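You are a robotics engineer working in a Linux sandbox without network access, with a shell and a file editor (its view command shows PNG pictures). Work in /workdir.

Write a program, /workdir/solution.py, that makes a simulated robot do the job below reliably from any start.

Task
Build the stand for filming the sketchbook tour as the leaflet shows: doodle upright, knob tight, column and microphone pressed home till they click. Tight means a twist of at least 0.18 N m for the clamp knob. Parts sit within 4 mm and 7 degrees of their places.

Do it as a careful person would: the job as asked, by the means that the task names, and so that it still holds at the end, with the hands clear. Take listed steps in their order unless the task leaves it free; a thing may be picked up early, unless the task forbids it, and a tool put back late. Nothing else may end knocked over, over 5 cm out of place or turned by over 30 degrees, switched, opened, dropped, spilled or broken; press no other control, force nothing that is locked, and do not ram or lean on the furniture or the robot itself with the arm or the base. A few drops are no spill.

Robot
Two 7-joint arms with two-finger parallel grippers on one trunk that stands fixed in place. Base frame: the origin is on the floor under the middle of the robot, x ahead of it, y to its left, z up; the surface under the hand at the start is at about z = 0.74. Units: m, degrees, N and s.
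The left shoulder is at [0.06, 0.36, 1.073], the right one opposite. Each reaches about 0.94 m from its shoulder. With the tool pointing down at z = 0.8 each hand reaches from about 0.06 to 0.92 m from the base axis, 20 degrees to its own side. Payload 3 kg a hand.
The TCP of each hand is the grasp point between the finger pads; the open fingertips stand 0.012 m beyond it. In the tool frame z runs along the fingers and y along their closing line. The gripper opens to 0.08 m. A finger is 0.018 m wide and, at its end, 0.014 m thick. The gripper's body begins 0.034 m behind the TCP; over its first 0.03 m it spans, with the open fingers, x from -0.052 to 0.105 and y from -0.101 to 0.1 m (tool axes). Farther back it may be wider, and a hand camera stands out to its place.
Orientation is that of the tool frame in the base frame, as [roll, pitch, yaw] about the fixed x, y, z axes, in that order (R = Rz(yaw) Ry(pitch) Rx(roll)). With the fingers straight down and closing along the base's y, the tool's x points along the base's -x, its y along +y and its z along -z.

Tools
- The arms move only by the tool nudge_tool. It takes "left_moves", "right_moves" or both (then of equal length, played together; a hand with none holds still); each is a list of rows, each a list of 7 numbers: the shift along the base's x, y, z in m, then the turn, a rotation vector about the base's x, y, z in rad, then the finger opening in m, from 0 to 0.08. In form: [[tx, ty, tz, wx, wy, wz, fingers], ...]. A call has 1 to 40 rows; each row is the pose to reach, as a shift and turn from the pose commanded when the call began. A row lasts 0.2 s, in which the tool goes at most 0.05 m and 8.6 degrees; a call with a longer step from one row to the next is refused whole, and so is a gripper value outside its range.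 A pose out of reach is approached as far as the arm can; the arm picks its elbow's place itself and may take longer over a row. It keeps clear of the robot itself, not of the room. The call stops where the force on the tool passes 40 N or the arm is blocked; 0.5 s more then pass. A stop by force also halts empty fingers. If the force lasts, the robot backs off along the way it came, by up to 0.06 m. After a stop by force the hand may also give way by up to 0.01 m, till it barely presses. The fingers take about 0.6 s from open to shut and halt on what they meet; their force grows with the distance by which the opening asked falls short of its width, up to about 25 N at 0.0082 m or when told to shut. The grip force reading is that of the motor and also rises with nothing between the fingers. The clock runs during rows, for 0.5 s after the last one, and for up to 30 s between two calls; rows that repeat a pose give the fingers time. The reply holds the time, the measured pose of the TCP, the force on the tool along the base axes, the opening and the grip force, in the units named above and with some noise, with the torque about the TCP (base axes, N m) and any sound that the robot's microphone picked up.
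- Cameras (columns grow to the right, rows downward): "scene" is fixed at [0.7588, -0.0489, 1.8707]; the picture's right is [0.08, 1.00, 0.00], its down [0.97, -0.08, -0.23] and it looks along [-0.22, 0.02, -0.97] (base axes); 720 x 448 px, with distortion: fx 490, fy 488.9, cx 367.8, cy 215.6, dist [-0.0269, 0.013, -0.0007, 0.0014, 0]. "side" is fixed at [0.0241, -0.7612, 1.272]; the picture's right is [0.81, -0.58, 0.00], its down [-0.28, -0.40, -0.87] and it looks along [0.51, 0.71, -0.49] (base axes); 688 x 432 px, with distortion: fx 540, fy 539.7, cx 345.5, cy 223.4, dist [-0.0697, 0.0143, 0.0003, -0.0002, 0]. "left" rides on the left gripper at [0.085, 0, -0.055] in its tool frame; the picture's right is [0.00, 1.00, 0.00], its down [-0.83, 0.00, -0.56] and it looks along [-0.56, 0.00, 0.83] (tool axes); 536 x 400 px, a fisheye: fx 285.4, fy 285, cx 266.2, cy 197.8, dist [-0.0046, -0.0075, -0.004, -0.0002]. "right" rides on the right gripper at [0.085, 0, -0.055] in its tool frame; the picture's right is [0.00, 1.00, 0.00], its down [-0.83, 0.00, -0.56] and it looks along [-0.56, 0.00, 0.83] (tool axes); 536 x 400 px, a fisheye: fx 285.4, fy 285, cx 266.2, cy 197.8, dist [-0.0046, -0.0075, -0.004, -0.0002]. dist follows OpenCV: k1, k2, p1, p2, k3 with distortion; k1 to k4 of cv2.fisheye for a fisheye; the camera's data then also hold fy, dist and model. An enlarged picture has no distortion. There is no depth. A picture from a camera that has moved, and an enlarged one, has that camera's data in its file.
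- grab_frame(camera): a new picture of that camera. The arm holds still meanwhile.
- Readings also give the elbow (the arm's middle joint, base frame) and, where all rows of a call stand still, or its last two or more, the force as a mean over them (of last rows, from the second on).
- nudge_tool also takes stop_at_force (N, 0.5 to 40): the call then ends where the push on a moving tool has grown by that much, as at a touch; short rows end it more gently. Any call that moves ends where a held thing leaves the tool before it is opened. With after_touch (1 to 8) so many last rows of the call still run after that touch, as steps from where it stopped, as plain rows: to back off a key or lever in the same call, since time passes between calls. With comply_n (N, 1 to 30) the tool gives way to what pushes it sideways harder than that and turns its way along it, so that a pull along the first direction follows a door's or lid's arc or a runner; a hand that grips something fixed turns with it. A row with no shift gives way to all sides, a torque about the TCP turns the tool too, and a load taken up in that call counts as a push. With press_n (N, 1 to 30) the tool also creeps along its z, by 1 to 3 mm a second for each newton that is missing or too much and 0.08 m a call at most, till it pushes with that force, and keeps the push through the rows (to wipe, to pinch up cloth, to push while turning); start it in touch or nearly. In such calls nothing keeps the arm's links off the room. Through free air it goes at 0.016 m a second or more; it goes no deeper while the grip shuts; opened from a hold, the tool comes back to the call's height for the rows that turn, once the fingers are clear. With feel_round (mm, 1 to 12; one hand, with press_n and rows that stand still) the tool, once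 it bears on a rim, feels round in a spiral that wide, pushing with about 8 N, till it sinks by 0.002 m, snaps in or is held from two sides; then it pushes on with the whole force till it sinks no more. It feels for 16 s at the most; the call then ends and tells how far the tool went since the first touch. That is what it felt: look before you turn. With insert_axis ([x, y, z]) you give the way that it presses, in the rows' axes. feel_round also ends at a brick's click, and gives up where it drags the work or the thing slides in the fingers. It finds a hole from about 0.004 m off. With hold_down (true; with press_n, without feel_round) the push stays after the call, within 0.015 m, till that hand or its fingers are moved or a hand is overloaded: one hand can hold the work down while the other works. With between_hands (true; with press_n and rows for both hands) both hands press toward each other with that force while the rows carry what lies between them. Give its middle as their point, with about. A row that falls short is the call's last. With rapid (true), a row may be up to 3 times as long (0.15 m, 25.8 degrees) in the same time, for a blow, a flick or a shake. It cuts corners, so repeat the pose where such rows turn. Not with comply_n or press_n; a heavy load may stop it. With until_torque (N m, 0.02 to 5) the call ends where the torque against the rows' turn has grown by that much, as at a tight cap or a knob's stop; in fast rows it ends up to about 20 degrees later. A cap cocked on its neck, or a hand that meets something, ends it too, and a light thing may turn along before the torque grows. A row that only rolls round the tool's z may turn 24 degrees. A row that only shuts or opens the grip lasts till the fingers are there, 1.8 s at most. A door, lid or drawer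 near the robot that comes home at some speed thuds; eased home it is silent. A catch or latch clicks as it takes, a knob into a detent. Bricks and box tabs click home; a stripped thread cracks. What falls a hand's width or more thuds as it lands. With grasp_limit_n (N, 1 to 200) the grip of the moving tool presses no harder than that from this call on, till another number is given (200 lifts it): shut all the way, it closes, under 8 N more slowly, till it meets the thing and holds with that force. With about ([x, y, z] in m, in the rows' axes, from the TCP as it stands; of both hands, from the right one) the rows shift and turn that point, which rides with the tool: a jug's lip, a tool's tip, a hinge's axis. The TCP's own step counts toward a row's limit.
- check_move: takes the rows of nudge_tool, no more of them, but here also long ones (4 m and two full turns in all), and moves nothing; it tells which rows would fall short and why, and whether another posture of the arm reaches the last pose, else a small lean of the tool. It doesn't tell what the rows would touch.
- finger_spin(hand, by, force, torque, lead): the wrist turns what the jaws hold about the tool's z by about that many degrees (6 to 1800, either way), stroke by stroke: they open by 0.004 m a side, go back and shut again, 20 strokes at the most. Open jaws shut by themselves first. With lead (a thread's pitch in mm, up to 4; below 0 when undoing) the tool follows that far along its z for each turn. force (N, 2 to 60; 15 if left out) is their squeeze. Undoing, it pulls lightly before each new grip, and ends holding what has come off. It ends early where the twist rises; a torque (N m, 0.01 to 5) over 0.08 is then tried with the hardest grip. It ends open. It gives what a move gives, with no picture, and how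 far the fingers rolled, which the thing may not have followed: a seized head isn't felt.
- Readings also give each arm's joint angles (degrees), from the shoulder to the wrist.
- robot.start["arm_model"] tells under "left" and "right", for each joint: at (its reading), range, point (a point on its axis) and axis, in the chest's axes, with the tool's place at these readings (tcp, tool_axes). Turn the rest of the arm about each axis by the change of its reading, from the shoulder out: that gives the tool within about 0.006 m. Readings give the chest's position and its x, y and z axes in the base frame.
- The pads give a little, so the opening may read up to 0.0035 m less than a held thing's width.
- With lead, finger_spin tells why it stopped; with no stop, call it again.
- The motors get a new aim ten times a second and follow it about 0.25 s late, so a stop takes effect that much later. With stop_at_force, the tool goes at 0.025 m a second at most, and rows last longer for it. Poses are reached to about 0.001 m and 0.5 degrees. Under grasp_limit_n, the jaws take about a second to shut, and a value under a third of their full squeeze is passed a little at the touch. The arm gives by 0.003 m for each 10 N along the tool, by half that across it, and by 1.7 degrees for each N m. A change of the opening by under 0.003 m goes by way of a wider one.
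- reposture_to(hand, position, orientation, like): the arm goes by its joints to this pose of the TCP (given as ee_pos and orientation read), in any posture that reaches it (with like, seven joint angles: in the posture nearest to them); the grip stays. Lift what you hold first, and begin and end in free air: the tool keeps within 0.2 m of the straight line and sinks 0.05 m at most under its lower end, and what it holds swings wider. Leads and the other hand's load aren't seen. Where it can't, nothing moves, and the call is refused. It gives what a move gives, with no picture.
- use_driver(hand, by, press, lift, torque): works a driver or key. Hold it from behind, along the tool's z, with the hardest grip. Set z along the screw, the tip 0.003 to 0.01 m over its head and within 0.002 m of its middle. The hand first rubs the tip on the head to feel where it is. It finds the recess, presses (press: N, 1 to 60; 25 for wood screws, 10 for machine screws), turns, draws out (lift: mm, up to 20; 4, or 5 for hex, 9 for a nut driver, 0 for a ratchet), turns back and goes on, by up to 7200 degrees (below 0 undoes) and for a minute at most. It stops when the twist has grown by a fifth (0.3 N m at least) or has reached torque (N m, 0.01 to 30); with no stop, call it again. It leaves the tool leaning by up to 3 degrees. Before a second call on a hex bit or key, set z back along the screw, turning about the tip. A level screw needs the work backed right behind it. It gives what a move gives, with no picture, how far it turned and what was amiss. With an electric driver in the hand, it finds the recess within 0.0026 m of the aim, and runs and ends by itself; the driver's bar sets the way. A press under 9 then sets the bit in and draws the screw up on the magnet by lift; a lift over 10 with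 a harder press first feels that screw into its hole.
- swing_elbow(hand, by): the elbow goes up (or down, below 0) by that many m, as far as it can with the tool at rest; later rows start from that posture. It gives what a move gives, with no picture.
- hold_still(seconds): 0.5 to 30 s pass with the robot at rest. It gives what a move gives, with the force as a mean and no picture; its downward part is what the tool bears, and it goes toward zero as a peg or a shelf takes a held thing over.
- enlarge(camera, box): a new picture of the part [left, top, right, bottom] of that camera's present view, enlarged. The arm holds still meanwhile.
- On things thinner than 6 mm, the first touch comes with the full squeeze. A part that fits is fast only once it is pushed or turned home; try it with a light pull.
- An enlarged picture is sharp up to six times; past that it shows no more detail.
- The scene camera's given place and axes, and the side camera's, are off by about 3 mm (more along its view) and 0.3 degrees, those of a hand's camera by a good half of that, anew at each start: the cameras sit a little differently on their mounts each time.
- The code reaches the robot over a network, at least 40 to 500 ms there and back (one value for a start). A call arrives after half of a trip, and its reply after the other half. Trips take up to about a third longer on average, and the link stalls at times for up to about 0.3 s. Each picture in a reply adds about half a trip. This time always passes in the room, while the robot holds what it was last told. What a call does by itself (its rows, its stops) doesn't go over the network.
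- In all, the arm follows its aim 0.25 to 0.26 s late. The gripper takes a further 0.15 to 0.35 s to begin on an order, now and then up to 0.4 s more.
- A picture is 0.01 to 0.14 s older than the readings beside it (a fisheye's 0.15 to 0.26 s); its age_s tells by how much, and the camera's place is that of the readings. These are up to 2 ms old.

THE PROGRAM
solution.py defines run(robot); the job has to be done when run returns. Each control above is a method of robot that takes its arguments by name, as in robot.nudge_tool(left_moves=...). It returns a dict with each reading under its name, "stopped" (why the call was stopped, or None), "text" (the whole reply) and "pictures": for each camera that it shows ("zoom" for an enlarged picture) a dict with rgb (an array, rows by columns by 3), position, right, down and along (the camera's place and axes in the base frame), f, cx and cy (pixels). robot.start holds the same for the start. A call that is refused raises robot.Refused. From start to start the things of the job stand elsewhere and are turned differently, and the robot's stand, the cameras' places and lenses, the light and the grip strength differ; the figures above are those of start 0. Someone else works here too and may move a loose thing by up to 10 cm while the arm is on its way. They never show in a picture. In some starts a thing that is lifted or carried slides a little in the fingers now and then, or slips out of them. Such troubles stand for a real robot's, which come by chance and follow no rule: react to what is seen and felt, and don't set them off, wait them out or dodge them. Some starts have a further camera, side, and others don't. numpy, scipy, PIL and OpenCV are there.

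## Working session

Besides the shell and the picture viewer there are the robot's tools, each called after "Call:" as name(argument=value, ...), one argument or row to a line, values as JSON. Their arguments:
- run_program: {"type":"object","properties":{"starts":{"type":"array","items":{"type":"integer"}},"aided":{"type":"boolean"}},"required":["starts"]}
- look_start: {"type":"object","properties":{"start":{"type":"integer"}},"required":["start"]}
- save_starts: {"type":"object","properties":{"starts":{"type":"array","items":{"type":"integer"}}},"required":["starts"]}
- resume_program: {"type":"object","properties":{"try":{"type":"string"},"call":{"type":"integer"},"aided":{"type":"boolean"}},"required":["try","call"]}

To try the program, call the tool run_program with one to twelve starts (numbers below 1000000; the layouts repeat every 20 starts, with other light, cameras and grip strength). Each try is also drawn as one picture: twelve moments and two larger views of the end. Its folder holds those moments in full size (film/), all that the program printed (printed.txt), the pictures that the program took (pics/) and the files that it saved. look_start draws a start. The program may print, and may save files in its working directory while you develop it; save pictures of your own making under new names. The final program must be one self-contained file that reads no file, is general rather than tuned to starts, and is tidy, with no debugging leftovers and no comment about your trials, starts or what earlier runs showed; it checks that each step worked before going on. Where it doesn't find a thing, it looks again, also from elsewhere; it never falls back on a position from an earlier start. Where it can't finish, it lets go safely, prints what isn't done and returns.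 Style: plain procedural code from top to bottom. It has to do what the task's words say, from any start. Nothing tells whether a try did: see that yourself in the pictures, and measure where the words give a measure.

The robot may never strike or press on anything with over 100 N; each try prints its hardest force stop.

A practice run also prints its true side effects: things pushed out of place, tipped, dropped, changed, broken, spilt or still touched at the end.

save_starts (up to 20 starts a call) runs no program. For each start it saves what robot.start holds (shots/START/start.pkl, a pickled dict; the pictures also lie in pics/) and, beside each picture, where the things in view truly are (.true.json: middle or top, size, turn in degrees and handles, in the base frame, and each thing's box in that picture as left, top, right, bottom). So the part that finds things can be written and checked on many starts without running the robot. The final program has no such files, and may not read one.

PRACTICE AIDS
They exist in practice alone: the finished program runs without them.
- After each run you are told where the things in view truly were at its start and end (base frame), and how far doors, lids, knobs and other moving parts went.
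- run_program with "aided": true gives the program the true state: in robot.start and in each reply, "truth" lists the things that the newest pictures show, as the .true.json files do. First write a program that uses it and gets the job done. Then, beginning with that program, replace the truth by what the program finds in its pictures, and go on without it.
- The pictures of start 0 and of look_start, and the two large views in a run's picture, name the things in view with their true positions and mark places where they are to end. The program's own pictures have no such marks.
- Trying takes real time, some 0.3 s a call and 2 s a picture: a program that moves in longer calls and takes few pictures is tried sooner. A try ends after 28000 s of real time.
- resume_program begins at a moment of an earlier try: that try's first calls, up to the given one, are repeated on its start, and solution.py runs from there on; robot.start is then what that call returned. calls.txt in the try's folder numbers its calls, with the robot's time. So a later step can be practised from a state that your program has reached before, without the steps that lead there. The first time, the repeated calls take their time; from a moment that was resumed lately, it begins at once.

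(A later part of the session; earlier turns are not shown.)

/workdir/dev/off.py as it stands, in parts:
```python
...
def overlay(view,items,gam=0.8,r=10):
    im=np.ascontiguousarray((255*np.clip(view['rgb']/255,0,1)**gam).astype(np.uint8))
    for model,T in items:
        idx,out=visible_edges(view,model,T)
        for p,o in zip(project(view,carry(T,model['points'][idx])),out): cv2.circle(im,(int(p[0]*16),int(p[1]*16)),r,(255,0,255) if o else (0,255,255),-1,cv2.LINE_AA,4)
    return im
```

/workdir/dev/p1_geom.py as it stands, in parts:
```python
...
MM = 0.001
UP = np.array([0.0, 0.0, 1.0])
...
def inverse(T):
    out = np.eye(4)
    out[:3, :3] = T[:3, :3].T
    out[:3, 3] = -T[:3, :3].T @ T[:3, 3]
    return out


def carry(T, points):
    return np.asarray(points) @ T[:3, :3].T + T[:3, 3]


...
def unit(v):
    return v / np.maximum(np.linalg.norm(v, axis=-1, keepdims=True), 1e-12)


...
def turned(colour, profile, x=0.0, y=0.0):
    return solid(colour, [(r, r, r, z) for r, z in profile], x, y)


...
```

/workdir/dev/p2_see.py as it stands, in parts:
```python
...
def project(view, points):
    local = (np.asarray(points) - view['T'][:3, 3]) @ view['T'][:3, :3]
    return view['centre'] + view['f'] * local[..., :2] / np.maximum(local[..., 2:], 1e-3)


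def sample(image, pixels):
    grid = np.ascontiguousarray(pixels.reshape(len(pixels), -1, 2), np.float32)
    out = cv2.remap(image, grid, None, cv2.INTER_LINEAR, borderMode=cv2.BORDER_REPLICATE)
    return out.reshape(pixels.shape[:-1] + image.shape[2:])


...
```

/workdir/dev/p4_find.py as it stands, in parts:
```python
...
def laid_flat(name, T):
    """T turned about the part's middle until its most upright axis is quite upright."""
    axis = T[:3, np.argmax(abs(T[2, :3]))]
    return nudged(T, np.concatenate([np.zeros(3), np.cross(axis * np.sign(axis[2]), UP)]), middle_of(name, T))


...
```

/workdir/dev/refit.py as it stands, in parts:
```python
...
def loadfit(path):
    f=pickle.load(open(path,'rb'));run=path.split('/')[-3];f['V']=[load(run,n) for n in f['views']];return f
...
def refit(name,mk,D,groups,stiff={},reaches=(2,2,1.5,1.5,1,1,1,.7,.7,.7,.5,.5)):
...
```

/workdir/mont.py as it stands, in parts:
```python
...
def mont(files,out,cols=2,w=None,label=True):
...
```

```bash
cd /workdir; cat dev/dbg.py; cat dev/t_state.py; cat lg.sh; cat ed.py
```

```text
# ---- development hooks (not part of the final program)
import pickle, time, traceback, os
np.set_printoptions(suppress=True, precision=2, linewidth=200)
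cv2.setNumThreads(1)
_LOG = {}
def log(*a):
    if 'f' not in _LOG: _LOG['f'] = open('log.txt', 'a')
    print(*a, file=_LOG['f'], flush=True)
_call, _best_fit, _plan_move, _run, _hand_view = call, best_fit, plan_move, run, hand_view
_NAMES = {'base':'filming stand base','battery':'battery pack','rest':'book rest','book':'open doodle book','column':'square column','long spacer':'long spacer','ring light':'ring light','short spacer':'short spacer','arm':'camera arm','knob':'clamp knob','microphone':'microphone','camera':'small camera'}
def call(job, control, **a):
    _LOG['job'] = job
    r = _call(job, control, **a)
    _LOG['n'] = _LOG.get('n', 0) + 1
    if 'truth' in r: _LOG.setdefault('truth', {}).update({t['name']: t for t in r['truth']})
    if control not in ('enlarge', 'check_move'):
        h = a.get('hand') or ('left' if 'left_moves' in a else 'right')
        extra = {k: v for k, v in a.items() if 'moves' not in k and k not in ('hand',)}
        odd = {k: v for k, v in r.items() if not k.startswith(('left_', 'right_', 'chest', 'left j', 'right j')) and k not in ('text', 'time', 'pictures', 'truth') and v}
        log('  #%d t%.1f' % (_LOG['n'], r.get('time', 0)), control[:5], h[0], len(a.get(h + '_moves', [])), extra or '', (unfold(h, tool(job, h)) * [1e3, 1e3, 1e3, 1, 1, 1]).round(1), 'F', r[h + '_wrist_force'], 'o', r[h + '_opening'], 'q', np.round(r[h + '_joint angles']).astype(int), str(odd).replace('the force on the tool changed by as much as was asked; the commanded pose now lies', 'touch') if odd else '')
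    elif control == 'check_move' and 'fall short' in r['text']: log('  check:', r['text'][:200])
    return r
def _overlay(view, items, r=10):
    im = np.ascontiguousarray((255 * np.clip(view['rgb'] / 255, 0, 1) ** 0.8).astype(np.uint8))
    for model, T in items:
        idx, out = visible_edges(view, model, T)
        for p, o in zip(project(view, carry(T, model['points'][idx])), out): cv2.circle(im, (int(p[0] * 16), int(p[1] * 16)), r, (255, 0, 255) if o else (0, 255, 255), -1, cv2.LINE_AA, 4)
    return im[..., ::-1]
def hand_view(job, hand, points):
    v = _hand_view(job, hand, points); v['n'] = _LOG['n']; v['tool'] = tool(job, hand); v['opening'] = job.readings[hand + '_opening']
    names = {id(m): k for k, m in MODELS.items()}
    os.makedirs('v', exist_ok=True)
    pickle.dump(dict(v, rgb=cv2.imencode('.jpg', np.clip(v['rgb'] / job.gain[hand], 0, 255).round().astype(np.uint8), [1, 97])[1], gain=job.gain[hand], slopes={}, blockers=[(names[id(m)], T) for m, T in v['blockers'] if id(m) in names]), open('v/%03d.pkl' % v['n'], 'wb'))
    return v
def best_fit(views, name, starts, spread, *a, **k):
    t = time.process_time(); score, T = _best_fit(views, name, starts, spread, *a, **k)
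    who = traceback.extract_stack()[-2].name; m = MODELS[name]['middle']; tr = _LOG.get('truth', {}).get(_NAMES.get(name))
    ax = k.get('axes', a[1] if len(a) > 1 else np.eye(3))
    log('fit', who, name, 'v', [v.get('n') for v in views], 'x%d' % len(starts), 'score %.2f' % score, 'moved', ax.T @ (carry(T, m) - carry(starts[0], m)) / MM, ax.T @ np.degrees(turn_between(starts[0], T)), 'err', ((carry(T, m) - tr['centre']) / MM).round(1) if tr else '', '%.1fs' % (time.process_time() - t))
    if who != 'refresh_neighbours' and 'n' in views[-1]:
        cv2.imwrite('v/%03d_%s_%s.jpg' % (views[-1]['n'], who, name.replace(' ', '')), _overlay(views[-1], [(MODELS[name], T)]))
        pickle.dump(dict(name=name, views=[v['n'] for v in views], starts=starts, T=T, score=score, who=who, spread=spread, axes=ax), open('v/%03d_%s_%s.fit' % (views[-1]['n'], who, name.replace(' ', '')), 'wb'))
    return score, T
def plan_move(job, name, *a, **k):
    t = time.process_time(); p = _plan_move(job, name, *a, **k)
    log('plan', name, p and (p.hand, 'stand' if p.onto_stand else 'ASIDE', 'cost %.1f' % p.cost, 'tcp', (inverse(p.grip)[:3, 3] / MM).round(1), 'pick', unfold(p.hand, p.pick)[3:].round(), 'place', unfold(p.hand, p.goal @ inverse(p.grip))[3:].round(), 'fall', p.fall / MM), '%.1fs' % (time.process_time() - t))
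    return p
def _save(job, tag):
    pickle.dump(({k: v for k, v in vars(job).items() if k not in ('robot', 'readings')}, {k: dict(p, rgb=np.zeros(p['rgb'].shape[:2] + (0,))) for k, p in job.robot.start['pictures'].items()}, _LOG['n'], {k: v for k, v in job.readings.items() if k not in ('pictures', 'truth', 'arm_model')}), open('state_%03d_%s.pkl' % (_LOG['n'], tag.replace(' ', '')), 'wb'))
_fit_part, _put_in_place, _begin, _height_over, _scene_view, _sightings = fit_part, put_in_place, begin, height_over, scene_view, sightings
def fit_part(job, name):
    if job.held and RESUME: put_in_place(job); return
    _save(job, name); log('=====', name, 'at call', _LOG['n'], 'cpu %.0f' % time.process_time())
    return _fit_part(job, name)
def put_in_place(job):
    _save(job, 'held' + job.held.name)
    return _put_in_place(job)
_note_fitted = note_fitted
def note_fitted(job, name):
    r = _note_fitted(job, name)
    tr = _LOG.get('truth')
    if tr:
        t = lambda n: tr[_NAMES[n]]
        B = pose(np.array(t('base')['centre']) - MODELS['base']['middle'] * UP, (0, 0, t('base').get('yaw', t('base').get('turn', 0)) + 90)); W = {'base': B}
        for n in job.fitted[1:]: W[n] = W[SEATS[n][0]] @ pose(np.array(SEATS[n][1]) * MM)
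        if len(job.fitted) == 2: log('truth', t('base'))
        log('TRUE', 'base', t('base')['centre'], t('base').get('yaw'), '; '.join('%s %s %s' % (n[:4], ((t(n)['centre'] - middle_of(n, W[n])) / MM).round(1), t(n).get('yaw')) for n in job.fitted[1:] if len(job.fitted) == 12 or n in job.fitted[-1:] + ['column']))
    return r
def height_over(job, goal):
    h = _height_over(job, goal); D = inverse(goal) @ tool(job, job.held.hand) @ job.held.grip
    if _LOG.get('h') != _LOG['n']: log('   over', (D[:3, 3] / MM).round(1), np.degrees(turn_between(np.eye(4), D)).round(1))
    _LOG['h'] = _LOG['n']
    return h
def scene_view(job):
    v = _scene_view(job); os.makedirs('v', exist_ok=True)
    cv2.imwrite('v/%03d_scene.jpg' % _LOG['n'], np.clip(v['rgb'], 0, 255).astype(np.uint8)[..., ::-1], [1, 92])
    pickle.dump(dict(v, rgb=None, blockers=[]), open('v/%03d_scene.pkl' % _LOG['n'], 'wb'))
    return v
def sightings(view, name, *a, **k):
    t = time.process_time(); r = _sightings(view, name, *a, **k)
    log('sight', name, view.get('n', 'scene'), [('%.2f' % s, middle_of(name, T).round(3).tolist(), round(float(T[2, 2]), 1)) for s, T in r[:2]], '%.1fs' % (time.process_time() - t))
    return r
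class Cap(BaseException): pass
def _init(self, *a):
    Exception.__init__(self, *a); log('SETBACK', *a)
    _LOG.setdefault('sb', []).append(a[0])
    if 'job' in _LOG: _save(_LOG['job'], 'setback')
    if _LOG['sb'][-9:].count(a[0]) >= (6 if 'slipped' in a[0] else 4) or _LOG.get('n', 0) > 1300: raise Cap()
Setback.__init__ = _init
RESUME = None
def begin(job):
    if RESUME:
        state, pictures, _LOG['n'] = pickle.load(open(RESUME, 'rb'))[:3]; _LOG['job'] = job
        vars(job).update(state); job.robot.start['pictures'] = pictures
        for arm in job.arms.values():
            if 'limits' in arm: arm['easy'] = arm.pop('limits'); arm['range'] = np.radians([[-164,164],[-99,99],[-164,164],[6,174],[-164,164],[-33,179],[-209,119]]).T
        return
    _begin(job)
    log('survey', {k: (T[:3, 3] / MM).round(1).tolist() for k, T in job.mount.items()}, job.gain, 'cpu %.0f' % time.process_time())
_read_arm = read_arm
def read_arm(start, hand):
    return None if RESUME else _read_arm(start, hand)
def run(robot):
    _LOG.clear()
    try: _run(robot)
    except Cap: print('CAPPED'); log('CAPPED')
    except Exception:
        log(traceback.format_exc()); print(traceback.format_exc()[-600:])
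    log('cpu %.0f' % time.process_time())
exec(open('/workdir/dev/refit.py').read())
for f in ('p3_robot','p4_find','p5_plan','p6_job'): exec(open(f'/workdir/dev/{f}.py').read())
def set_tool(job,hand,T,opening=None):
    job.readings[hand+'_ee_pos']=T[:3,3].copy();job.readings[hand+'_orientation']=Rotation.from_matrix(T[:3,:3]).as_euler('xyz',degrees=True)
    job.readings[hand+'_opening']=opening if opening is not None else 0.08
def load_state(path):
    st=pickle.load(open(path if path.startswith('/') else '/workdir/runs/'+path,'rb'))
    job=SimpleNamespace(**st[0]);job.readings=st[3] if len(st)>3 else {}
    for arm in job.arms.values():
        if 'limits' in arm: arm['easy']=arm.pop('limits');arm['range']=np.radians([[-164,164],[-99,99],[-164,164],[6,174],[-164,164],[-33,179],[-209,119]]).T
    return job
def six(v): return tool_pose(np.array(v[:3])*MM,v[3],v[4:6])
def why(job,name,goals,top=4):
    start=job.where[name];exact,rough=surroundings(job,name,[start]);own=carry(start,MODELS[name]['shell'])
    at_place=surroundings(job,name,goals);costs,holds,widths=grips(name)
    ends=np.array([T for g in goals for T in equals(name,g)]);picks,places=np.array(equals(name,start))@holds[:,None],ends@holds[:,None]
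    for hand in HANDS:
        pc,qc=strain(job,hand,picks),strain(job,hand,places);tot=costs+pc.min(1)+qc.min(1)
        for k in np.argsort(tot)[:top]:
            i,j=pc[k].argmin(),qc[k].argmin();o=min(WIDE,widths[k]+.008);B=gripper_boxes(o)
            g=lambda T,P,t:float(round(box_gap(T,*B,P,job.table if t else -9)/MM,1))
            print(hand,k,round(tot[k],1),holds[k][:3,3]/MM,'pick',unfold(hand,picks[k,i]),[g(picks[k,i],P,t) for P,t in ((exact,True),(own,False),(rough,False))],arm_fits(job,hand,picks[k,i],rough),'place',unfold(hand,places[k,j]),[g(places[k,j],P,True) for P in at_place],arm_fits(job,hand,places[k,j],at_place[1]))
def last_state(run,tag='setback',k=-1): return load_state(sorted(glob.glob(f'/workdir/runs/{run}/state_*_{tag}.pkl'),key=lambda f:int(f.split('/')[-1].split('_')[1]))[k])
#!/bin/bash
# lg.sh RUN [grep-pattern] [width]: compact log
sed -e 's/ q \[[^]]*\]//; s/array(//g; s/np.float64//g; s/ \+/ /g; s/stop_at_force/saf/' -e "s/{'saf': \([0-9.]*\), 'comply_n': 30}/f\1/; s/'stopped': //; s/.stopped in row \([0-9]*\) ([a-z]* hand): touch on the row[^'\"]*'s[^\"]*\"/T\1/; s/nudge //; s/'insert_axis': \[0, 0, -1\]//; s/\[ /[/g; s/ \]/]/g; s/ [0-9.]*s$//" /workdir/runs/$1/log.txt | grep -E "${2:-.}" | cut -c1-${3:-190}
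def sub(f,a,b):
    f='/workdir/dev/'+f;s=open(f).read(); assert s.count(a)==1,(f,a,s.count(a)); open(f,'w').write(s.replace(a,b))
def func(f,name,new):
    import re
    f='/workdir/dev/'+f;s=open(f).read();m=re.search(r'^def %s\(.*?(?=^\S|\Z)'%name,s,re.S|re.M)
    a=m.start();m2=re.search(r'\n\n\n|\Z',s[a:]);b=a+m2.start()
    end='\n' if b==len(s) else ''
    open(f,'w').write(s[:a]+new.strip('\n')+end+s[b:] if new.strip() else s[:a]+s[b+3:])
```

```bash
cd /workdir; ./lg.sh 022_start63 . 230 | sed -n '/===== microphone/,/===== camera/p' | cut -c1-230; ls runs/022_start63/v | awk -F_ '$1>=370 && $1<=395' | tr '\n' ' '
```

```text
===== microphone at call 360 cpu 122
plan microphone ('right', 'stand', 'cost 1.5', 'tcp', [0. , 0. , 32.2]), 'pick', [74., -0., 0.]), 'place', [75., -0., 0.]), 'fall', (0.0))
 #362 t894.0 r 21 [778.8 -98.8 884.3 74.1 -0.4 0.2] F [0.3, 0.6, -0.5] o 0.0798 
fit recognise microphone v [363] x4 score 0.86 moved [-1.17 -0.33 0.32] [-0.02 0.03 0.43] err [-0.8 -1.3 0.5]
fit refresh_neighbours right board v [363] x1 score 0.04 moved [-0.05 -1.2 -0.] [0. 0. 0.12] err
plan microphone ('right', 'stand', 'cost 1.5', 'tcp', [0. , 0. , 32.2]), 'pick', [75., -0., 0.]), 'place', [75., -0., 0.]), 'fall', (0.0))
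 #365 t896.8 r 5 [702. -85.1 847.5 75. 0.3 0.] F [-0.5, -0.1, 0.6] o 0.0355 
fit recognise microphone v [363, 366] x4 score 0.88 moved [0.31 -0.47 1.21] [0. 0.06 3.73] err [-0.5 -1.8 1.8]
plan microphone ('right', 'stand', 'cost 1.5', 'tcp', [0. , 0. , 32.2]), 'pick', [63., -0., 0.]), 'place', [75., -0., 0.]), 'fall', (0.0))
 #368 t899.5 r 4 [702. -83. 847.9 63.2 0.1 0.2] F [0.4, 0.3, -0.7] o 0.0355 
fit recognise microphone v [363, 366, 369] x4 score 0.87 moved [0.06 0.24 -0.36] [-0.04 0.09 8.47] err [-0.4 -1.5 1.4]
plan microphone ('right', 'stand', 'cost 1.5', 'tcp', [0. , 0. , 32.2]), 'pick', [72., -0., 0.]), 'place', [75., -0., 0.]), 'fall', (0.0))
 #370 t901.8 r 3 [701.9 -83. 847.8 63.2 0.1 0.2] F [0.8, 1.2, -0.1] o 0.0355 
 #371 t904.1 r 8 f6 [700.9 -82.5 824.4 71.6 -0.2 -0.2] F [0.4, -0.2, 0.1] o 0.0355 
 #372 t905.3 r 2 f6 [701.5 -82.6 823.1 72. -0.1 0.1] F [0.1, 0.7, 0.8] o 0.0355 
 #373 t908.9 r 14 f6 [701.9 -82.3 773.4 71.5 -0.1 0.1] F [0.1, -0.2, -0.8] o 0.0355 
fit pick_up microphone v [374] x1 score 0.84 moved [0.05 0.44 -0.36] [0.07 0.01 -0.14] err [-0.4 -1.1 1.]
 #375 t911.2 r 3 [701.9 -82.3 773.5 71.5 -0.1 0.1] F [-0.4, 0.4, 0.2] o 0.0195 
fit measure_grip microphone v [376] x1 score 0.75 moved [-0.07 0.03 0.03] [-0.01 -0.05 -0.] err [-0.2 -1.5 1.4]
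 #377 t914.3 r 9 f12 [702. -82.1 804. 71.5 -0.1 0.1] F [-0.8, 0.2, 1.1] o 0.0195 
 #379 t919.7 r 21 [683.5 47.8 967.8 75.1 0.1 0.1] F [0.6, -0.3, 0.4] o 0.0195 
fit measure_grip microphone v [380] x1 score 0.67 moved [0.07 -0.01 0.13] [0. -0.21 -0.] err [-0.6 -1.5 1.5]
fit check_grip microphone v [380] x6 score 0.77 moved [-2.31 0.03 -0.04] [0. -17.72 0.] err [-0. 0.8 1.7]
 #382 t922.6 r 5 [681.9 50.6 968.6 75.2 -17.6 4.3] F [0.1, 0.6, -0.2] o 0.0195 
fit measure_grip microphone v [383] x1 score 0.77 moved [-0.06 0. -0.11] [-0. 0.12 -0.] err [0.5 1.2 1.5]
fit refit_parent arm v [384] x1 score 0.50 moved [0.49 0.1 0.03] [0. -0. -0.] err [-0.6 -0.6 -0.2]
fit refit_parent arm v [384] x1 score 0.52 moved [0.63 0.03 0.] [0. -0. -0.22] err [-0.5 -0.5 -0.2]
 #385 t925.4 r 4 f6 [682.6 50.4 957.3 75.3 -17. 4.8] F [0.3, 0.0, 0.0] o 0.0195 
 over [-0.5 -0.2 10.4] [0.1 0.3 0.1]
 #386 t927.0 r 8 f7 [682.6 50.6 956.4 75.3 -17. 4.8] F [-0.4, -0.2, 1.2] o 0.0195 {T5, 'stopped in row 5 (right hand)': "touch on the row's line, as far along as the tool got"}
 over [-0.5 -0. 9.5] [0.1 0.3 0.1]
 #387 t928.4 r 7 f7 [682.4 50.8 956.4 75.3 -17. 4.8] F [0.2, -0.4, 1.1] o 0.0195 {T4, 'stopped in row 4 (right hand)': "touch on the row's line, as far along as the tool got"}
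 over [-0.7 0.2 9.5] [0.1 0.3 0.1]
 #388 t929.6 r 2 f12 [682. 50.6 958.3 75.3 -17. 4.8] F [-0.3, 0.2, 0.0] o 0.0195 
 #389 t930.7 r 2 f6 [685.1 51.4 959.5 75.2 -17.2 4.3] F [0.3, 0.0, 1.0] o 0.0195 
 over [2.3 0.7 12.6] [-0.1 -0.2 0.2]
 #390 t932.6 r 9 f7 [685.4 51. 956.5 75.1 -17.2 4.3] F [0.5, -0.8, 0.9] o 0.0195 {T6, 'stopped in row 6 (right hand)': "touch on the row's line, as far along as the tool got"}
 over [2.6 0.3 9.6] [-0.1 -0.3 0.1]
 #391 t934.1 r 7 f7 [685.5 51.2 956.5 75.2 -17.1 4.2] F [-0.6, 0.2, 1.5] o 0.0195 {T4, 'stopped in row 4 (right hand)': "touch on the row's line, as far along as the tool got"}
 over [2.8 0.6 9.6] [0. -0.3 0.2]
 #392 t935.3 r 2 f12 [685.5 51.1 958.2 75.2 -17.2 4.3] F [0.1, -0.1, -0.1] o 0.0195 
 #393 t936.6 r 3 f6 [681.3 50.6 958.7 75.2 -17.2 4.3] F [0.7, -0.6, -0.4] o 0.0195 
 over [-1.5 -0.1 11.8] [-0.1 -0.2 0.2]
 #394 t938.3 r 8 f7 [681.1 50.8 956.4 75.2 -17.2 4.3] F [-0.6, -0.5, 1.0] o 0.0195 {T5, 'stopped in row 5 (right hand)': "touch on the row's line, as far along as the tool got"}
 over [-1.7 0.1 9.5] [-0.1 -0.2 0.2]
 #395 t939.7 r 7 f7 [680.7 51.1 956.3 75.2 -17.2 4.3] F [-0.3, 0.5, 1.3] o 0.0195 {T4, 'stopped in row 4 (right hand)': "touch on the row's line, as far along as the tool got"}
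 over [-2.1 0.4 9.4] [-0.1 -0.2 0.2]
 #396 t940.9 r 2 f12 [680.5 51.1 958.3 75.2 -17.2 4.3] F [-0.4, -0.5, -0.4] o 0.0195 
 #397 t942.1 r 2 f6 [683.7 52.4 959. 75.2 -17.2 4.3] F [0.2, 0.2, -0.2] o 0.0195 
 over [0.9 1.7 12.1] [-0.1 -0.2 0.2]
 #398 t943.8 r 9 f7 [684. 52.3 956.4 75.1 -17.2 4.4] F [-0.8, -0.3, 1.1] o 0.0195 {T6, 'stopped in row 6 (right hand)': "touch on the row's line, as far along as the tool got"}
 over [1.2 1.6 9.5] [-0.1 -0.2 0.1]
 #399 t945.3 r 7 f7 [683.7 52.5 956.4 75.2 -17.2 4.3] F [-0.5, 0.2, 2.4] o 0.0195 {T4, 'stopped in row 4 (right hand)': "touch on the row's line, as far along as the tool got"}
 over [0.9 1.8 9.5] [-0.1 -0.2 0.2]
 #400 t946.5 r 2 f12 [683.4 52.7 958.3 75.2 -17.2 4.3] F [-0.6, -0.6, -0.2] o 0.0195 
 #401 t947.7 r 2 f6 [682.3 49.1 959.1 75.2 -17.2 4.3] F [-0.6, -0.2, 0.4] o 0.0195 
 over [-0.5 -1.6 12.2] [-0.1 -0.2 0.2]
 #402 t950.2 r 9 f7 [681.6 48.3 949.8 75.1 -17.2 4.4] F [-0.5, -0.8, 1.5] o 0.0195 {T9, 'stopped in row 9 (right hand)': "touch on the row's line, as far along as the tool got"}
 over [-1.2 -2.4 2.9] [-0.1 -0.2 0.1]
 #403 t952.5 r 8 {'press_n': 15, } [681.8 48.7 948.6 75.1 -17.1 4.1] F [-1.3, -1.5, 14.3] o 0.0197 
 #404 t954.9 r 8 {'press_n': 22, } [682.4 52. 946. 75.2 -16.7 3.6] F [1.8, 5.0, 20.7] o 0.0198 
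 #405 t957.3 r 8 {'press_n': 30, } [682.8 51.2 932.8 75.1 -16.7 3.4] F [-4.4, 0.7, 28.3] o 0.0197 
 over [0.5 0.8 -14.1] [0.4 -1.1 0.2]
 #406 t959.6 r 3 [681.3 52.5 933.2 75.2 -16.8 3.] F [-7.0, -0.7, 3.6] o 0.0261 
 #407 t960.6 r 11 f6 [681.4 52.5 933.2 75.2 -16.7 3.1] F [-7.4, -0.2, 3.7] o 0.0261 {'right hand out of reach, approached as far as the arm can': 'row 1 (row 1: the arm is stretched; short by 0.004 m and 0.0 degrees)'}
TRUE base [0.66, 0.05, 0.762] -90.0 colu [0.7 0. -0.2] -90.0; micr [-4.3 -7. -6.8] 67.0
===== camera at call 407 cpu 125
374.pkl 374_pick_up_microphone.fit 374_pick_up_microphone.jpg 376.pkl 376_measure_grip_microphone.fit 376_measure_grip_microphone.jpg 380.pkl 380_check_grip_microphone.fit 380_check_grip_microphone.jpg 380_measure_grip_microphone.fit 380_measure_grip_microphone.jpg 383.pkl 383_measure_grip_microphone.fit 383_measure_grip_microphone.jpg 384.pkl 384_refit_parent_arm.fit 384_refit_parent_arm.jpg 
```

```bash
cd /workdir; grep -n 'stops so far' runs/022_start66/log.txt | head -3 | cut -c1-600; cat dev/refit.py
```

```text
12:  #30 t43.2 nudge l 19 {'stop_at_force': 3, 'comply_n': 30} [559.4 -49.5 768.2 -45.1   0.1   0.1] F [-0.7, 0.3, 1.0] o 0.0197 q [ 32  43   8 103 -10  34   0] {'stopped': 'stopped in row 15 (left hand): the force on the tool passed its limit at 40 N (the readings are from after the stop); the commanded pose is now the measured one', 'stops so far': '1, the hardest at 40 N', 'stopped in row 15 (left hand)': 'the force on the tool passed its limit at 40 N (the readings are from after the stop); the commanded pose is now the measured one'}
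13:  #31 t45.5 nudge l 8 {'stop_at_force': 12, 'comply_n': 30} [559.5 -49.9 793.2 -45.1   0.1   0.1] F [0.6, -1.1, 0.7] o 0.0194 q [ 31  40   8 104  -9  36   0] {'stops so far': '1, the hardest at 40 N'}
14:  #33 t51.5 nudge l 22  [ 269.9  619.4 1099.3   30.     0.1    0. ] F [0.9, -0.7, -0.2] o 0.0194 q [-22 -45 -25 151 -18  72  -4] {'stops so far': '1, the hardest at 40 N'}
exec(open('/workdir/dev/off.py').read())
cv2.setNumThreads(1)
np.set_printoptions(suppress=True,precision=2,linewidth=200)
def load(run,n):
    v=pickle.load(open(f'/workdir/runs/{run}/v/{n:03d}.pkl','rb'))
    v['rgb']=cv2.imdecode(v['rgb'],1).astype(np.float32)*np.float32(v['gain'])
    v['leeway']=2.5;v['named']=v['blockers'];v['blockers']=[(MODELS[k],T) for k,T in v['named']]+gripper_blockers(v)
    return v
def gripper_blockers(v):
    return [(gripper_model(v['opening']),v['tool'])] if 'gripper_model' in globals() else [(build_model([finger(s,v['opening']) for s in (1,-1)],20),v['tool'])]
def loadfit(path):
    f=pickle.load(open(path,'rb'));run=path.split('/')[-3];f['V']=[load(run,n) for n in f['views']];return f
_V={}
def old_views(key):
    if not _V:
        V=pickle.load(open('/workdir/runs/004_start0/views.pkl','rb'));_V['V']=V;_V['m']={}
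        for h in ('left','right'):
            W=[make_view(x[3],h) for x in V if x[0]=='base' and x[1]==h]
            B,_V['m'][h]=fit_with_camera(W,MODELS['base'],true_pose(0,'base',MODELS),(20,20,10,.1,.1,5))
    out=[]
    for x in _V['V']:
        if x[0] in key:
            v=make_view(x[3],x[1]);v['T']=v['T']@_V['m'][x[1]];out.append(v)
    return out
def refit(name,mk,D,groups,stiff={},reaches=(2,2,1.5,1.5,1,1,1,.7,.7,.7,.5,.5)):
    D=dict(D);D0=dict(D)
    def make(d): return mk(SimpleNamespace(**d))
    def verts(d): return np.concatenate([r.reshape(-1,3) for c,r in make(d)])
    def jac(m):
        V0=verts(D);ends=[]
        for p,t in zip(m['points'],unit(m['tangents'])):
            q=V0-p;s=q@t;off=np.linalg.norm(q-s[:,None]*t,axis=1)
            a=np.argmin(np.where((off<1e-7)&(s<0),-s,9));b=np.argmin(np.where((off<1e-7)&(s>0),s,9));ends.append((a,b,-s[a]/(s[b]-s[a])))
        a,b,w=np.array(ends).T;a=a.astype(int);b=b.astype(int);J=[]
        for k in D:
            dv=(verts({**D,k:D[k]+1e-3})-V0)/1e-6;J.append(dv[a]*(1-w[:,None])+dv[b]*w[:,None])
        return np.array(J)
    G=[[[dict(v,blockers=[b for b in v['blockers'] if b[0] is not MODELS[name]]) for v in V],T,T.copy(),sp] for V,T,sp in groups]
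    for reach in reaches:
        m=build_model(make(D),1.0);J=jac(m);n=len(D);pr=np.array([stiff.get(k,0.3) for k in D]);H=np.diag(pr);g=pr*np.array([D0[k]-D[k] for k in D])*MM;rs=[]
        for e in G:
            e[1]=fit(e[0],m,e[1],(3,3,3,2,2,2),(reach,)*2) if reach>9 else e[1]
            ab=carry(e[1],m['middle']);K=np.diag((MM/(np.array(e[3])*([MM]*3+[np.pi/180]*3)))**2)
            AA=K.copy();Ar=K@np.concatenate([carry(e[2],m['middle'])-ab,turn_between(e[1],e[2])]);AF=np.zeros((6,n));FF=np.zeros((n,n));Fr=np.zeros(n)
            for w in e[0]:
                A,r,wt,idx=edge_equations(w,m,e[1],reach*MM,ab)
                if not len(r): continue
                wt=wt/(1+(r/(reach*MM*.4))**2);rs.append(np.sqrt((wt*r*r).sum()/wt.sum())/MM)
                F=np.einsum('pij,ij->ip',J[:,idx],A[:,:3]@e[1][:3,:3])
                AA+=A.T@(A*wt[:,None]);Ar+=A.T@(wt*r);AF+=A.T@(F*wt[:,None]);FF+=F.T@(F*wt[:,None]);Fr+=F.T@(wt*r)
            H+=FF-AF.T@np.linalg.solve(AA,AF);g+=Fr-AF.T@np.linalg.solve(AA,Ar);e[4:]=[(AA,Ar,AF,ab)]
        x=np.linalg.solve(H,g)
        for e in G:
            AA,Ar,AF,ab=e[4];e[1]=nudged(e[1],np.linalg.solve(AA,Ar-AF@x),ab)
        for i,k in enumerate(D): D[k]+=x[i]/MM
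    m=build_model(make(D))
    print(name,'rms %.3f'%np.mean(rs),{k:round(float(v),2) for k,v in D.items()})
    for e in G: print('  moved',(e[1][:3,3]-e[2][:3,3])/MM,np.degrees(turn_between(e[2],e[1])),'z %.1f'%(e[1][2,3]/MM),'score',np.array([agreement([v],m,e[1]) for v in e[0]]))
    return m,G
```

```bash
cd /workdir; for r in runs/01[5-9]_* runs/02*; do grep -H -m1 'passed its limit' $r/log.txt | cut -c1-200; done; ./lg.sh 022_start66 . 200 | sed -n 8,14p; cat runs/022_start66/printed.txt | tail; ls runs/022_start66
```

```text
runs/022_start66/log.txt:  #30 t43.2 nudge l 19 {'stop_at_force': 3, 'comply_n': 30} [559.4 -49.5 768.2 -45.1   0.1   0.1] F [-0.7, 0.3, 1.0] o 0.0197 q [ 32  43   8 103 -10  34   0] {'stopped': 'stop
 #20 t28.0 l 10 [557. -61. 912.5 64.7 -11. 5.] F [0.1, 0.3, 0.0] o 0.0799 
 #23 t31.8 l 13 [502.6 -44.8 900.4 0. 0.3 -5.1] F [0.5, 0.0, 0.4] o 0.0799 
 #26 t35.3 l 12 [551.5 -23.9 911.7 -60. 8.5 5.1] F [-0.4, -0.4, -0.1] o 0.0799 
 #29 t39.7 l 12 [560.3 -49.6 792.5 -45.1 0.1 0.1] F [-0.4, -0.8, 0.4] o 0.0194 
 #30 t43.2 l 19 f3 [559.4 -49.5 768.2 -45.1 0.1 0.1] F [-0.7, 0.3, 1.0] o 0.0197 {'stopped in row 15 (left hand): the force on the tool passed its limit at 40 N (the readings are from after the stop);
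 #31 t45.5 l 8 f12 [559.5 -49.9 793.2 -45.1 0.1 0.1] F [0.6, -1.1, 0.7] o 0.0194 {'stops so far': '1, the hardest at 40 N'}
 #33 t51.5 l 22 [269.9 619.4 1099.3 30. 0.1 0.] F [0.9, -0.7, -0.2] o 0.0194 {'stops so far': '1, the hardest at 40 N'}
Setback: there is no clear way for the left arm
The stand is built.
calls.txt
film
film.png
log.txt
pics
printed.txt
solution.py
state_049_battery.pkl
state_062_heldbattery.pkl
state_073_rest.pkl
state_086_heldrest.pkl
state_098_book.pkl
state_112_heldbook.pkl
state_123_column.pkl
state_143_heldcolumn.pkl
state_154_longspacer.pkl
state_184_setback.pkl
state_214_heldlongspacer.pkl
state_226_ringlight.pkl
state_238_heldringlight.pkl
state_254_shortspacer.pkl
state_266_heldshortspacer.pkl
state_276_arm.pkl
state_288_heldarm.pkl
state_300_knob.pkl
state_312_heldknob.pkl
state_326_microphone.pkl
state_338_heldmicrophone.pkl
state_349_camera.pkl
state_364_heldcamera.pkl
v
```

```bash
cd /workdir; python3 mont.py /tmp/m.png 3 600 runs/022_start63/v/376_measure_grip_microphone.jpg runs/022_start63/v/380_measure_grip_microphone.jpg runs/022_start63/v/380_check_grip_microphone.jpg; cat mont.py
```

```text
import sys
from PIL import Image, ImageDraw
def mont(files,out,cols=2,w=None,label=True):
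    ims=[Image.open(f).convert('RGB') if isinstance(f,str) else Image.fromarray(f) for f in files]
    if w: ims=[i.resize((w,int(i.height*w/i.width)),Image.LANCZOS) for i in ims]
    W=max(i.width for i in ims);H=max(i.height for i in ims)
    rows=(len(ims)+cols-1)//cols
    M=Image.new('RGB',(W*cols,H*rows))
    for k,i in enumerate(ims):
        M.paste(i,((k%cols)*W,(k//cols)*H))
        if label: ImageDraw.Draw(M).text(((k%cols)*W+3,(k//cols)*H+3),'/'.join(files[k].split('/')[-3:]) if isinstance(files[k],str) else str(k),fill=(255,255,0))
    M.save(out)
if __name__=='__main__':
    mont(sys.argv[4:],sys.argv[1],int(sys.argv[2]),int(sys.argv[3]) or None)
```

View /tmp/m.png

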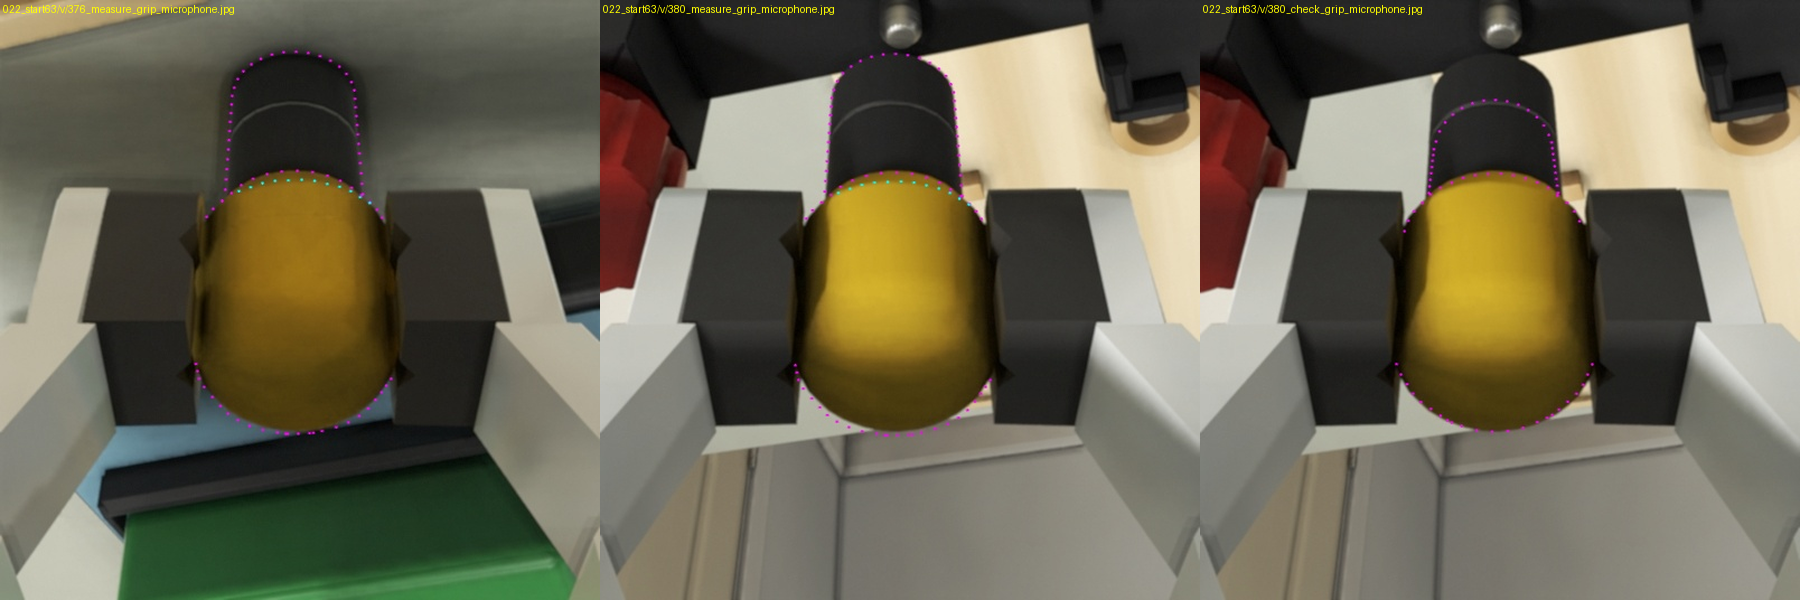

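```bash
cd /workdir; cat dev/off.py; cat > /tmp/mic.py <<'E'
exec(open('/workdir/dev/t_state.py').read())
f=loadfit('/workdir/runs/022_start63/v/376_measure_grip_microphone.fit')
v=f['V'][0];T=f['T']
eye=carry(inverse(T),v['T'][:3,3]);d=unit(eye*[1,1,0])
zs=np.arange(-1,22,0.25)
p=carry(T,d*8*MM+zs[:,None]*MM*UP)
print([(float(z),int(c)) for z,c in zip(zs,sample(v['rgb'],project(v,p)).mean(1))])
print(len(glob.glob('/workdir/runs/0[12]*/v/*_recognise_microphone.fit')),len(glob.glob('/workdir/runs/0[12]*/v/*_measure_grip_microphone.fit')))
E
OMP_NUM_THREADS=1 python3 /tmp/mic.py; python3 mont.py /tmp/m.png 4 450 $(ls runs/02[12]*/v/*_recognise_microphone.jpg | sed -n '1p;3p;6p;8p;11p;15p;18p;22p')
```

```text
import sys,pickle,glob,time;sys.path.insert(0,'/workdir')
from mont import mont
from truth import truth
for f in ('p1_geom','p1b_parts','p2_see'): exec(open(f'/workdir/dev/{f}.py').read())
NAMES={'base':'filming stand base','battery':'battery pack','rest':'book rest','book':'open doodle book','column':'square column','long spacer':'long spacer','ring light':'ring light','short spacer':'short spacer','arm':'camera arm','knob':'clamp knob','microphone':'microphone','camera':'small camera','left board':'stand parts board A','right board':'stand parts board B','leaflet':'filming stand leaflet'}
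def true_pose(s,n,M):
    t=truth(s%20).get(NAMES[n])
    if t is None: return None
    if n=='column': return pose(t['centre'],(0,0,truth(s%20)['stand parts board A']['yaw']+90))@pose(turn=(90,0,0))@pose(-M[n]['middle'])
    return pose(t['centre'],(0,0,t['yaw']+90))@pose(-M[n]['middle']*[1,1,0]-[0,0,t['size'][2]/2])
def overlay(view,items,gam=0.8,r=10):
    im=np.ascontiguousarray((255*np.clip(view['rgb']/255,0,1)**gam).astype(np.uint8))
    for model,T in items:
        idx,out=visible_edges(view,model,T)
        for p,o in zip(project(view,carry(T,model['points'][idx])),out): cv2.circle(im,(int(p[0]*16),int(p[1]*16)),r,(255,0,255) if o else (0,255,255),-1,cv2.LINE_AA,4)
    return im
[(-1.0, 42), (-0.75, 38), (-0.5, 36), (-0.25, 32), (0.0, 27), (0.25, 23), (0.5, 16), (0.75, 8), (1.0, 6), (1.25, 8), (1.5, 10), (1.75, 12), (2.0, 12), (2.25, 13), (2.5, 13), (2.75, 13), (3.0, 14), (3.25, 14), (3.5, 15), (3.75, 15), (4.0, 14), (4.25, 14), (4.5, 15), (4.75, 15), (5.0, 14), (5.25, 15), (5.5, 15), (5.75, 15), (6.0, 14), (6.25, 14), (6.5, 14), (6.75, 15), (7.0, 17), (7.25, 15), (7.5, 15), (7.75, 16), (8.0, 15), (8.25, 16), (8.5, 16), (8.75, 13), (9.0, 25), (9.25, 35), (9.5, 26), (9.75, 15), (10.0, 15), (10.25, 16), (10.5, 16), (10.75, 16), (11.0, 17), (11.25, 17), (11.5, 18), (11.75, 17), (12.0, 17), (12.25, 17), (12.5, 17), (12.75, 17), (13.0, 17), (13.25, 18), (13.5, 18), (13.75, 18), (14.0, 18), (14.25, 17), (14.5, 17), (14.75, 18), (15.0, 18), (15.25, 17), (15.5, 18), (15.75, 17), (16.0, 17), (16.25, 18), (16.5, 17), (16.75, 17), (17.0, 17), (17.25, 17), (17.5, 17), (17.75, 16), (18.0, 16), (18.25, 15), (18.5, 13), (18.75, 13), (19.0, 13), (19.25, 10), (19.5, 23), (19.75, 46), (20.0, 51), (20.25, 52), (20.5, 56), (20.75, 60), (21.0, 64), (21.25, 72), (21.5, 77), (21.75, 76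)]
127 94
```

View /tmp/m.png

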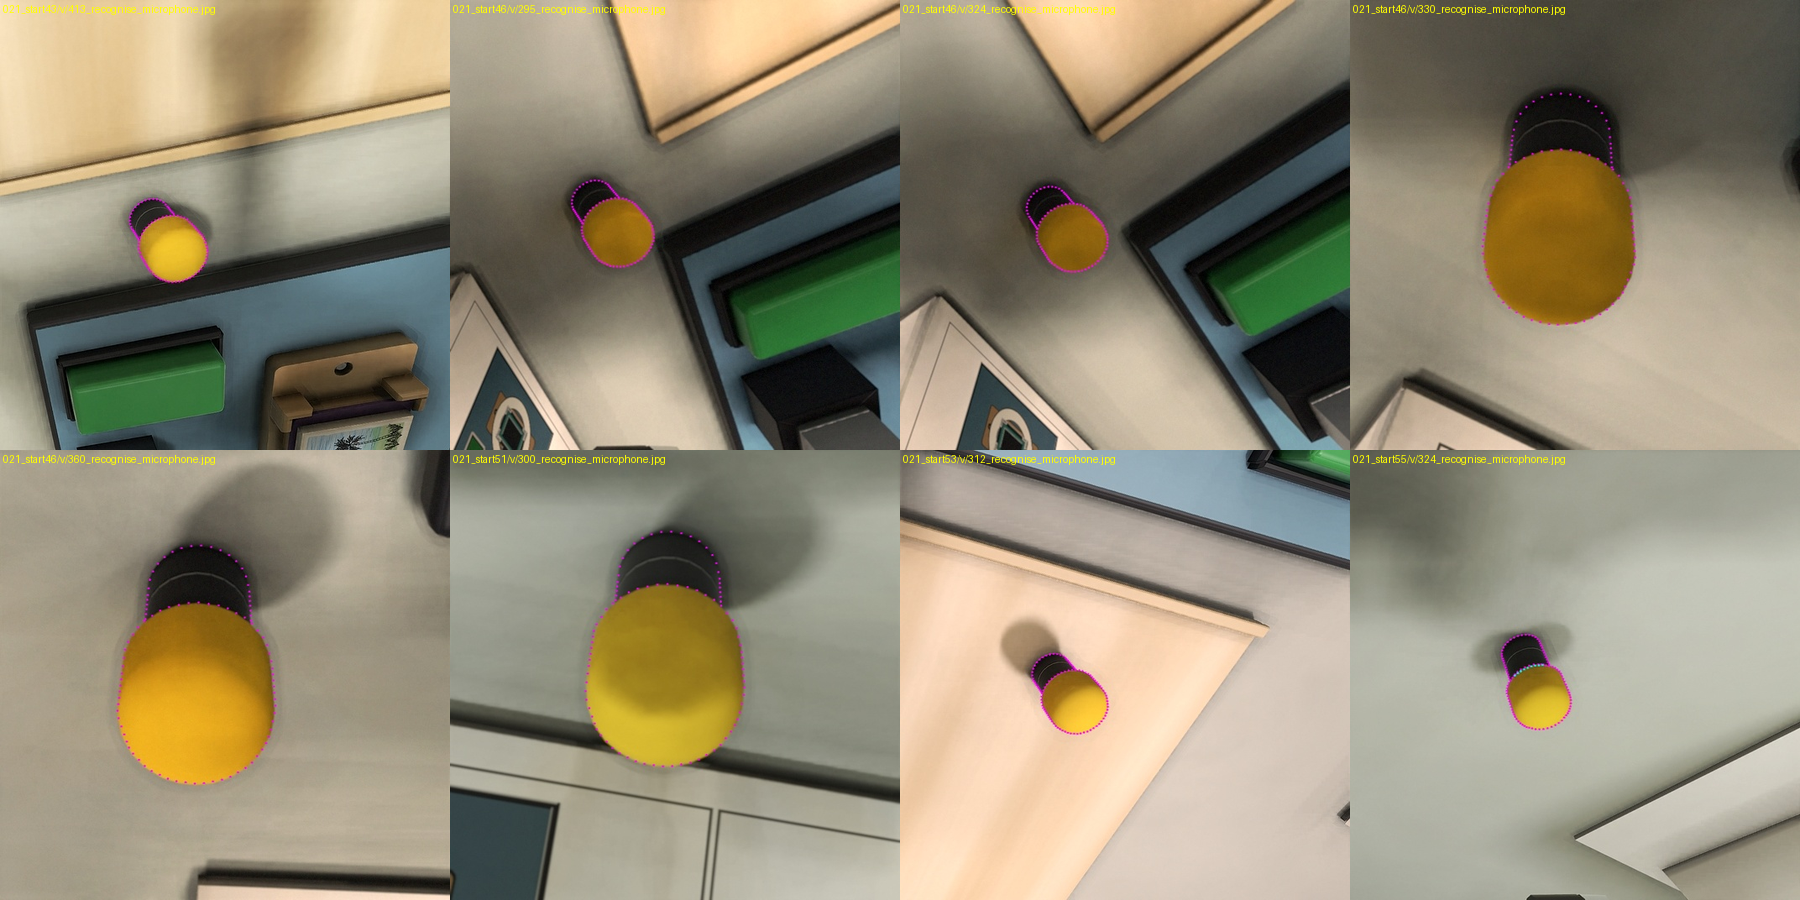

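```bash
cd /workdir; cat > /tmp/mic.py <<'E'
exec(open('/workdir/dev/t_state.py').read())
groups=[]
for run in sorted(glob.glob('/workdir/runs/02[12]_*'))[:14]:
    fs=sorted(glob.glob(run+'/v/*_pick_up_microphone.fit'))
    rs=sorted(glob.glob(run+'/v/*_recognise_microphone.fit'))
    if not fs: continue
    f=loadfit(fs[-1]);n=f['views'][0]
    r=[loadfit(p) for p in rs if int(p.split('/')[-1][:3])<n][-1]
    if abs(f['T'][2,2])<0.99: continue
    groups.append((r['V']+f['V'],laid_flat('microphone',r['T']),(3,3,3,0.05,0.05,0.01)))
print(len(groups))
def mk(d):
    return [turned('black',[(0,0),(d.r0,0),(d.r0,d.zs),(d.r1,d.zs+.01),(d.r1,d.zh)]),
            turned('yellow',[(0,d.zh),(d.a,d.zh),(d.b,d.z1),(d.b,d.z2),(d.c,d.z3),(d.e,d.z4),(d.f,d.z5),(0,42)])]
D=dict(r0=8,zs=9,r1=7.6,zh=20,a=8.6,b=10.6,z1=23,z2=34,c=9.7,z3=37.3,e=7.8,z4=39.6,f=4.6,z5=41.3)
m,G=refit('microphone',mk,D,groups[:10],reaches=(1,1,.7,.7,.5,.5,.5,.4))
mont([overlay(e[0][-1],[(m,e[1])]) for e in G[:4]],'/tmp/m.png',4,450)
E
OMP_NUM_THREADS=1 python3 /tmp/mic.py
```

```text
13
microphone rms 0.128 {'r0': 7.99, 'zs': 8.94, 'r1': 7.93, 'zh': 20.3, 'a': 8.81, 'b': 10.48, 'z1': 23.19, 'z2': 34.73, 'c': 9.73, 'z3': 37.32, 'e': 7.68, 'z4': 39.54, 'f': 4.61, 'z5': 41.28}
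  moved [ 0.01 -0.16  0.28] [-0. -0. -0.] z 740.8 score [0.83 0.8  0.88]
  moved [-0.3  -0.12  0.41] [0. 0. 0.] z 741.2 score [0.81 0.94 0.85]
  moved [ 0.3   0.12 -0.85] [ 0. -0. -0.] z 746.5 score [0.81 0.88 0.9 ]
  moved [-0.05 -0.01 -0.12] [-0. -0.  0.] z 741.0 score [0.81 0.92 0.88]
  moved [-0.2  -0.    0.05] [-0. -0.  0.] z 740.9 score [0.83 0.92 0.9 ]
  moved [-0.09  0.05 -0.2 ] [0. 0. 0.] z 747.0 score [0.81 0.88 0.88]
  moved [ 0.08 -0.09 -0.08] [ 0.  0. -0.] z 740.0 score [0.79 0.81 0.84]
  moved [-0.12 -0.15  0.36] [ 0. -0. -0.] z 740.1 score [0.9  0.87 0.84]
  moved [-0.02  0.13 -0.31] [-0.  0. -0.] z 741.1 score [0.62 0.83 0.72]
  moved [ 0.31 -0.23 -0.88] [ 0. -0.  0.] z 747.2 score [0.74 0.87 0.83]
```

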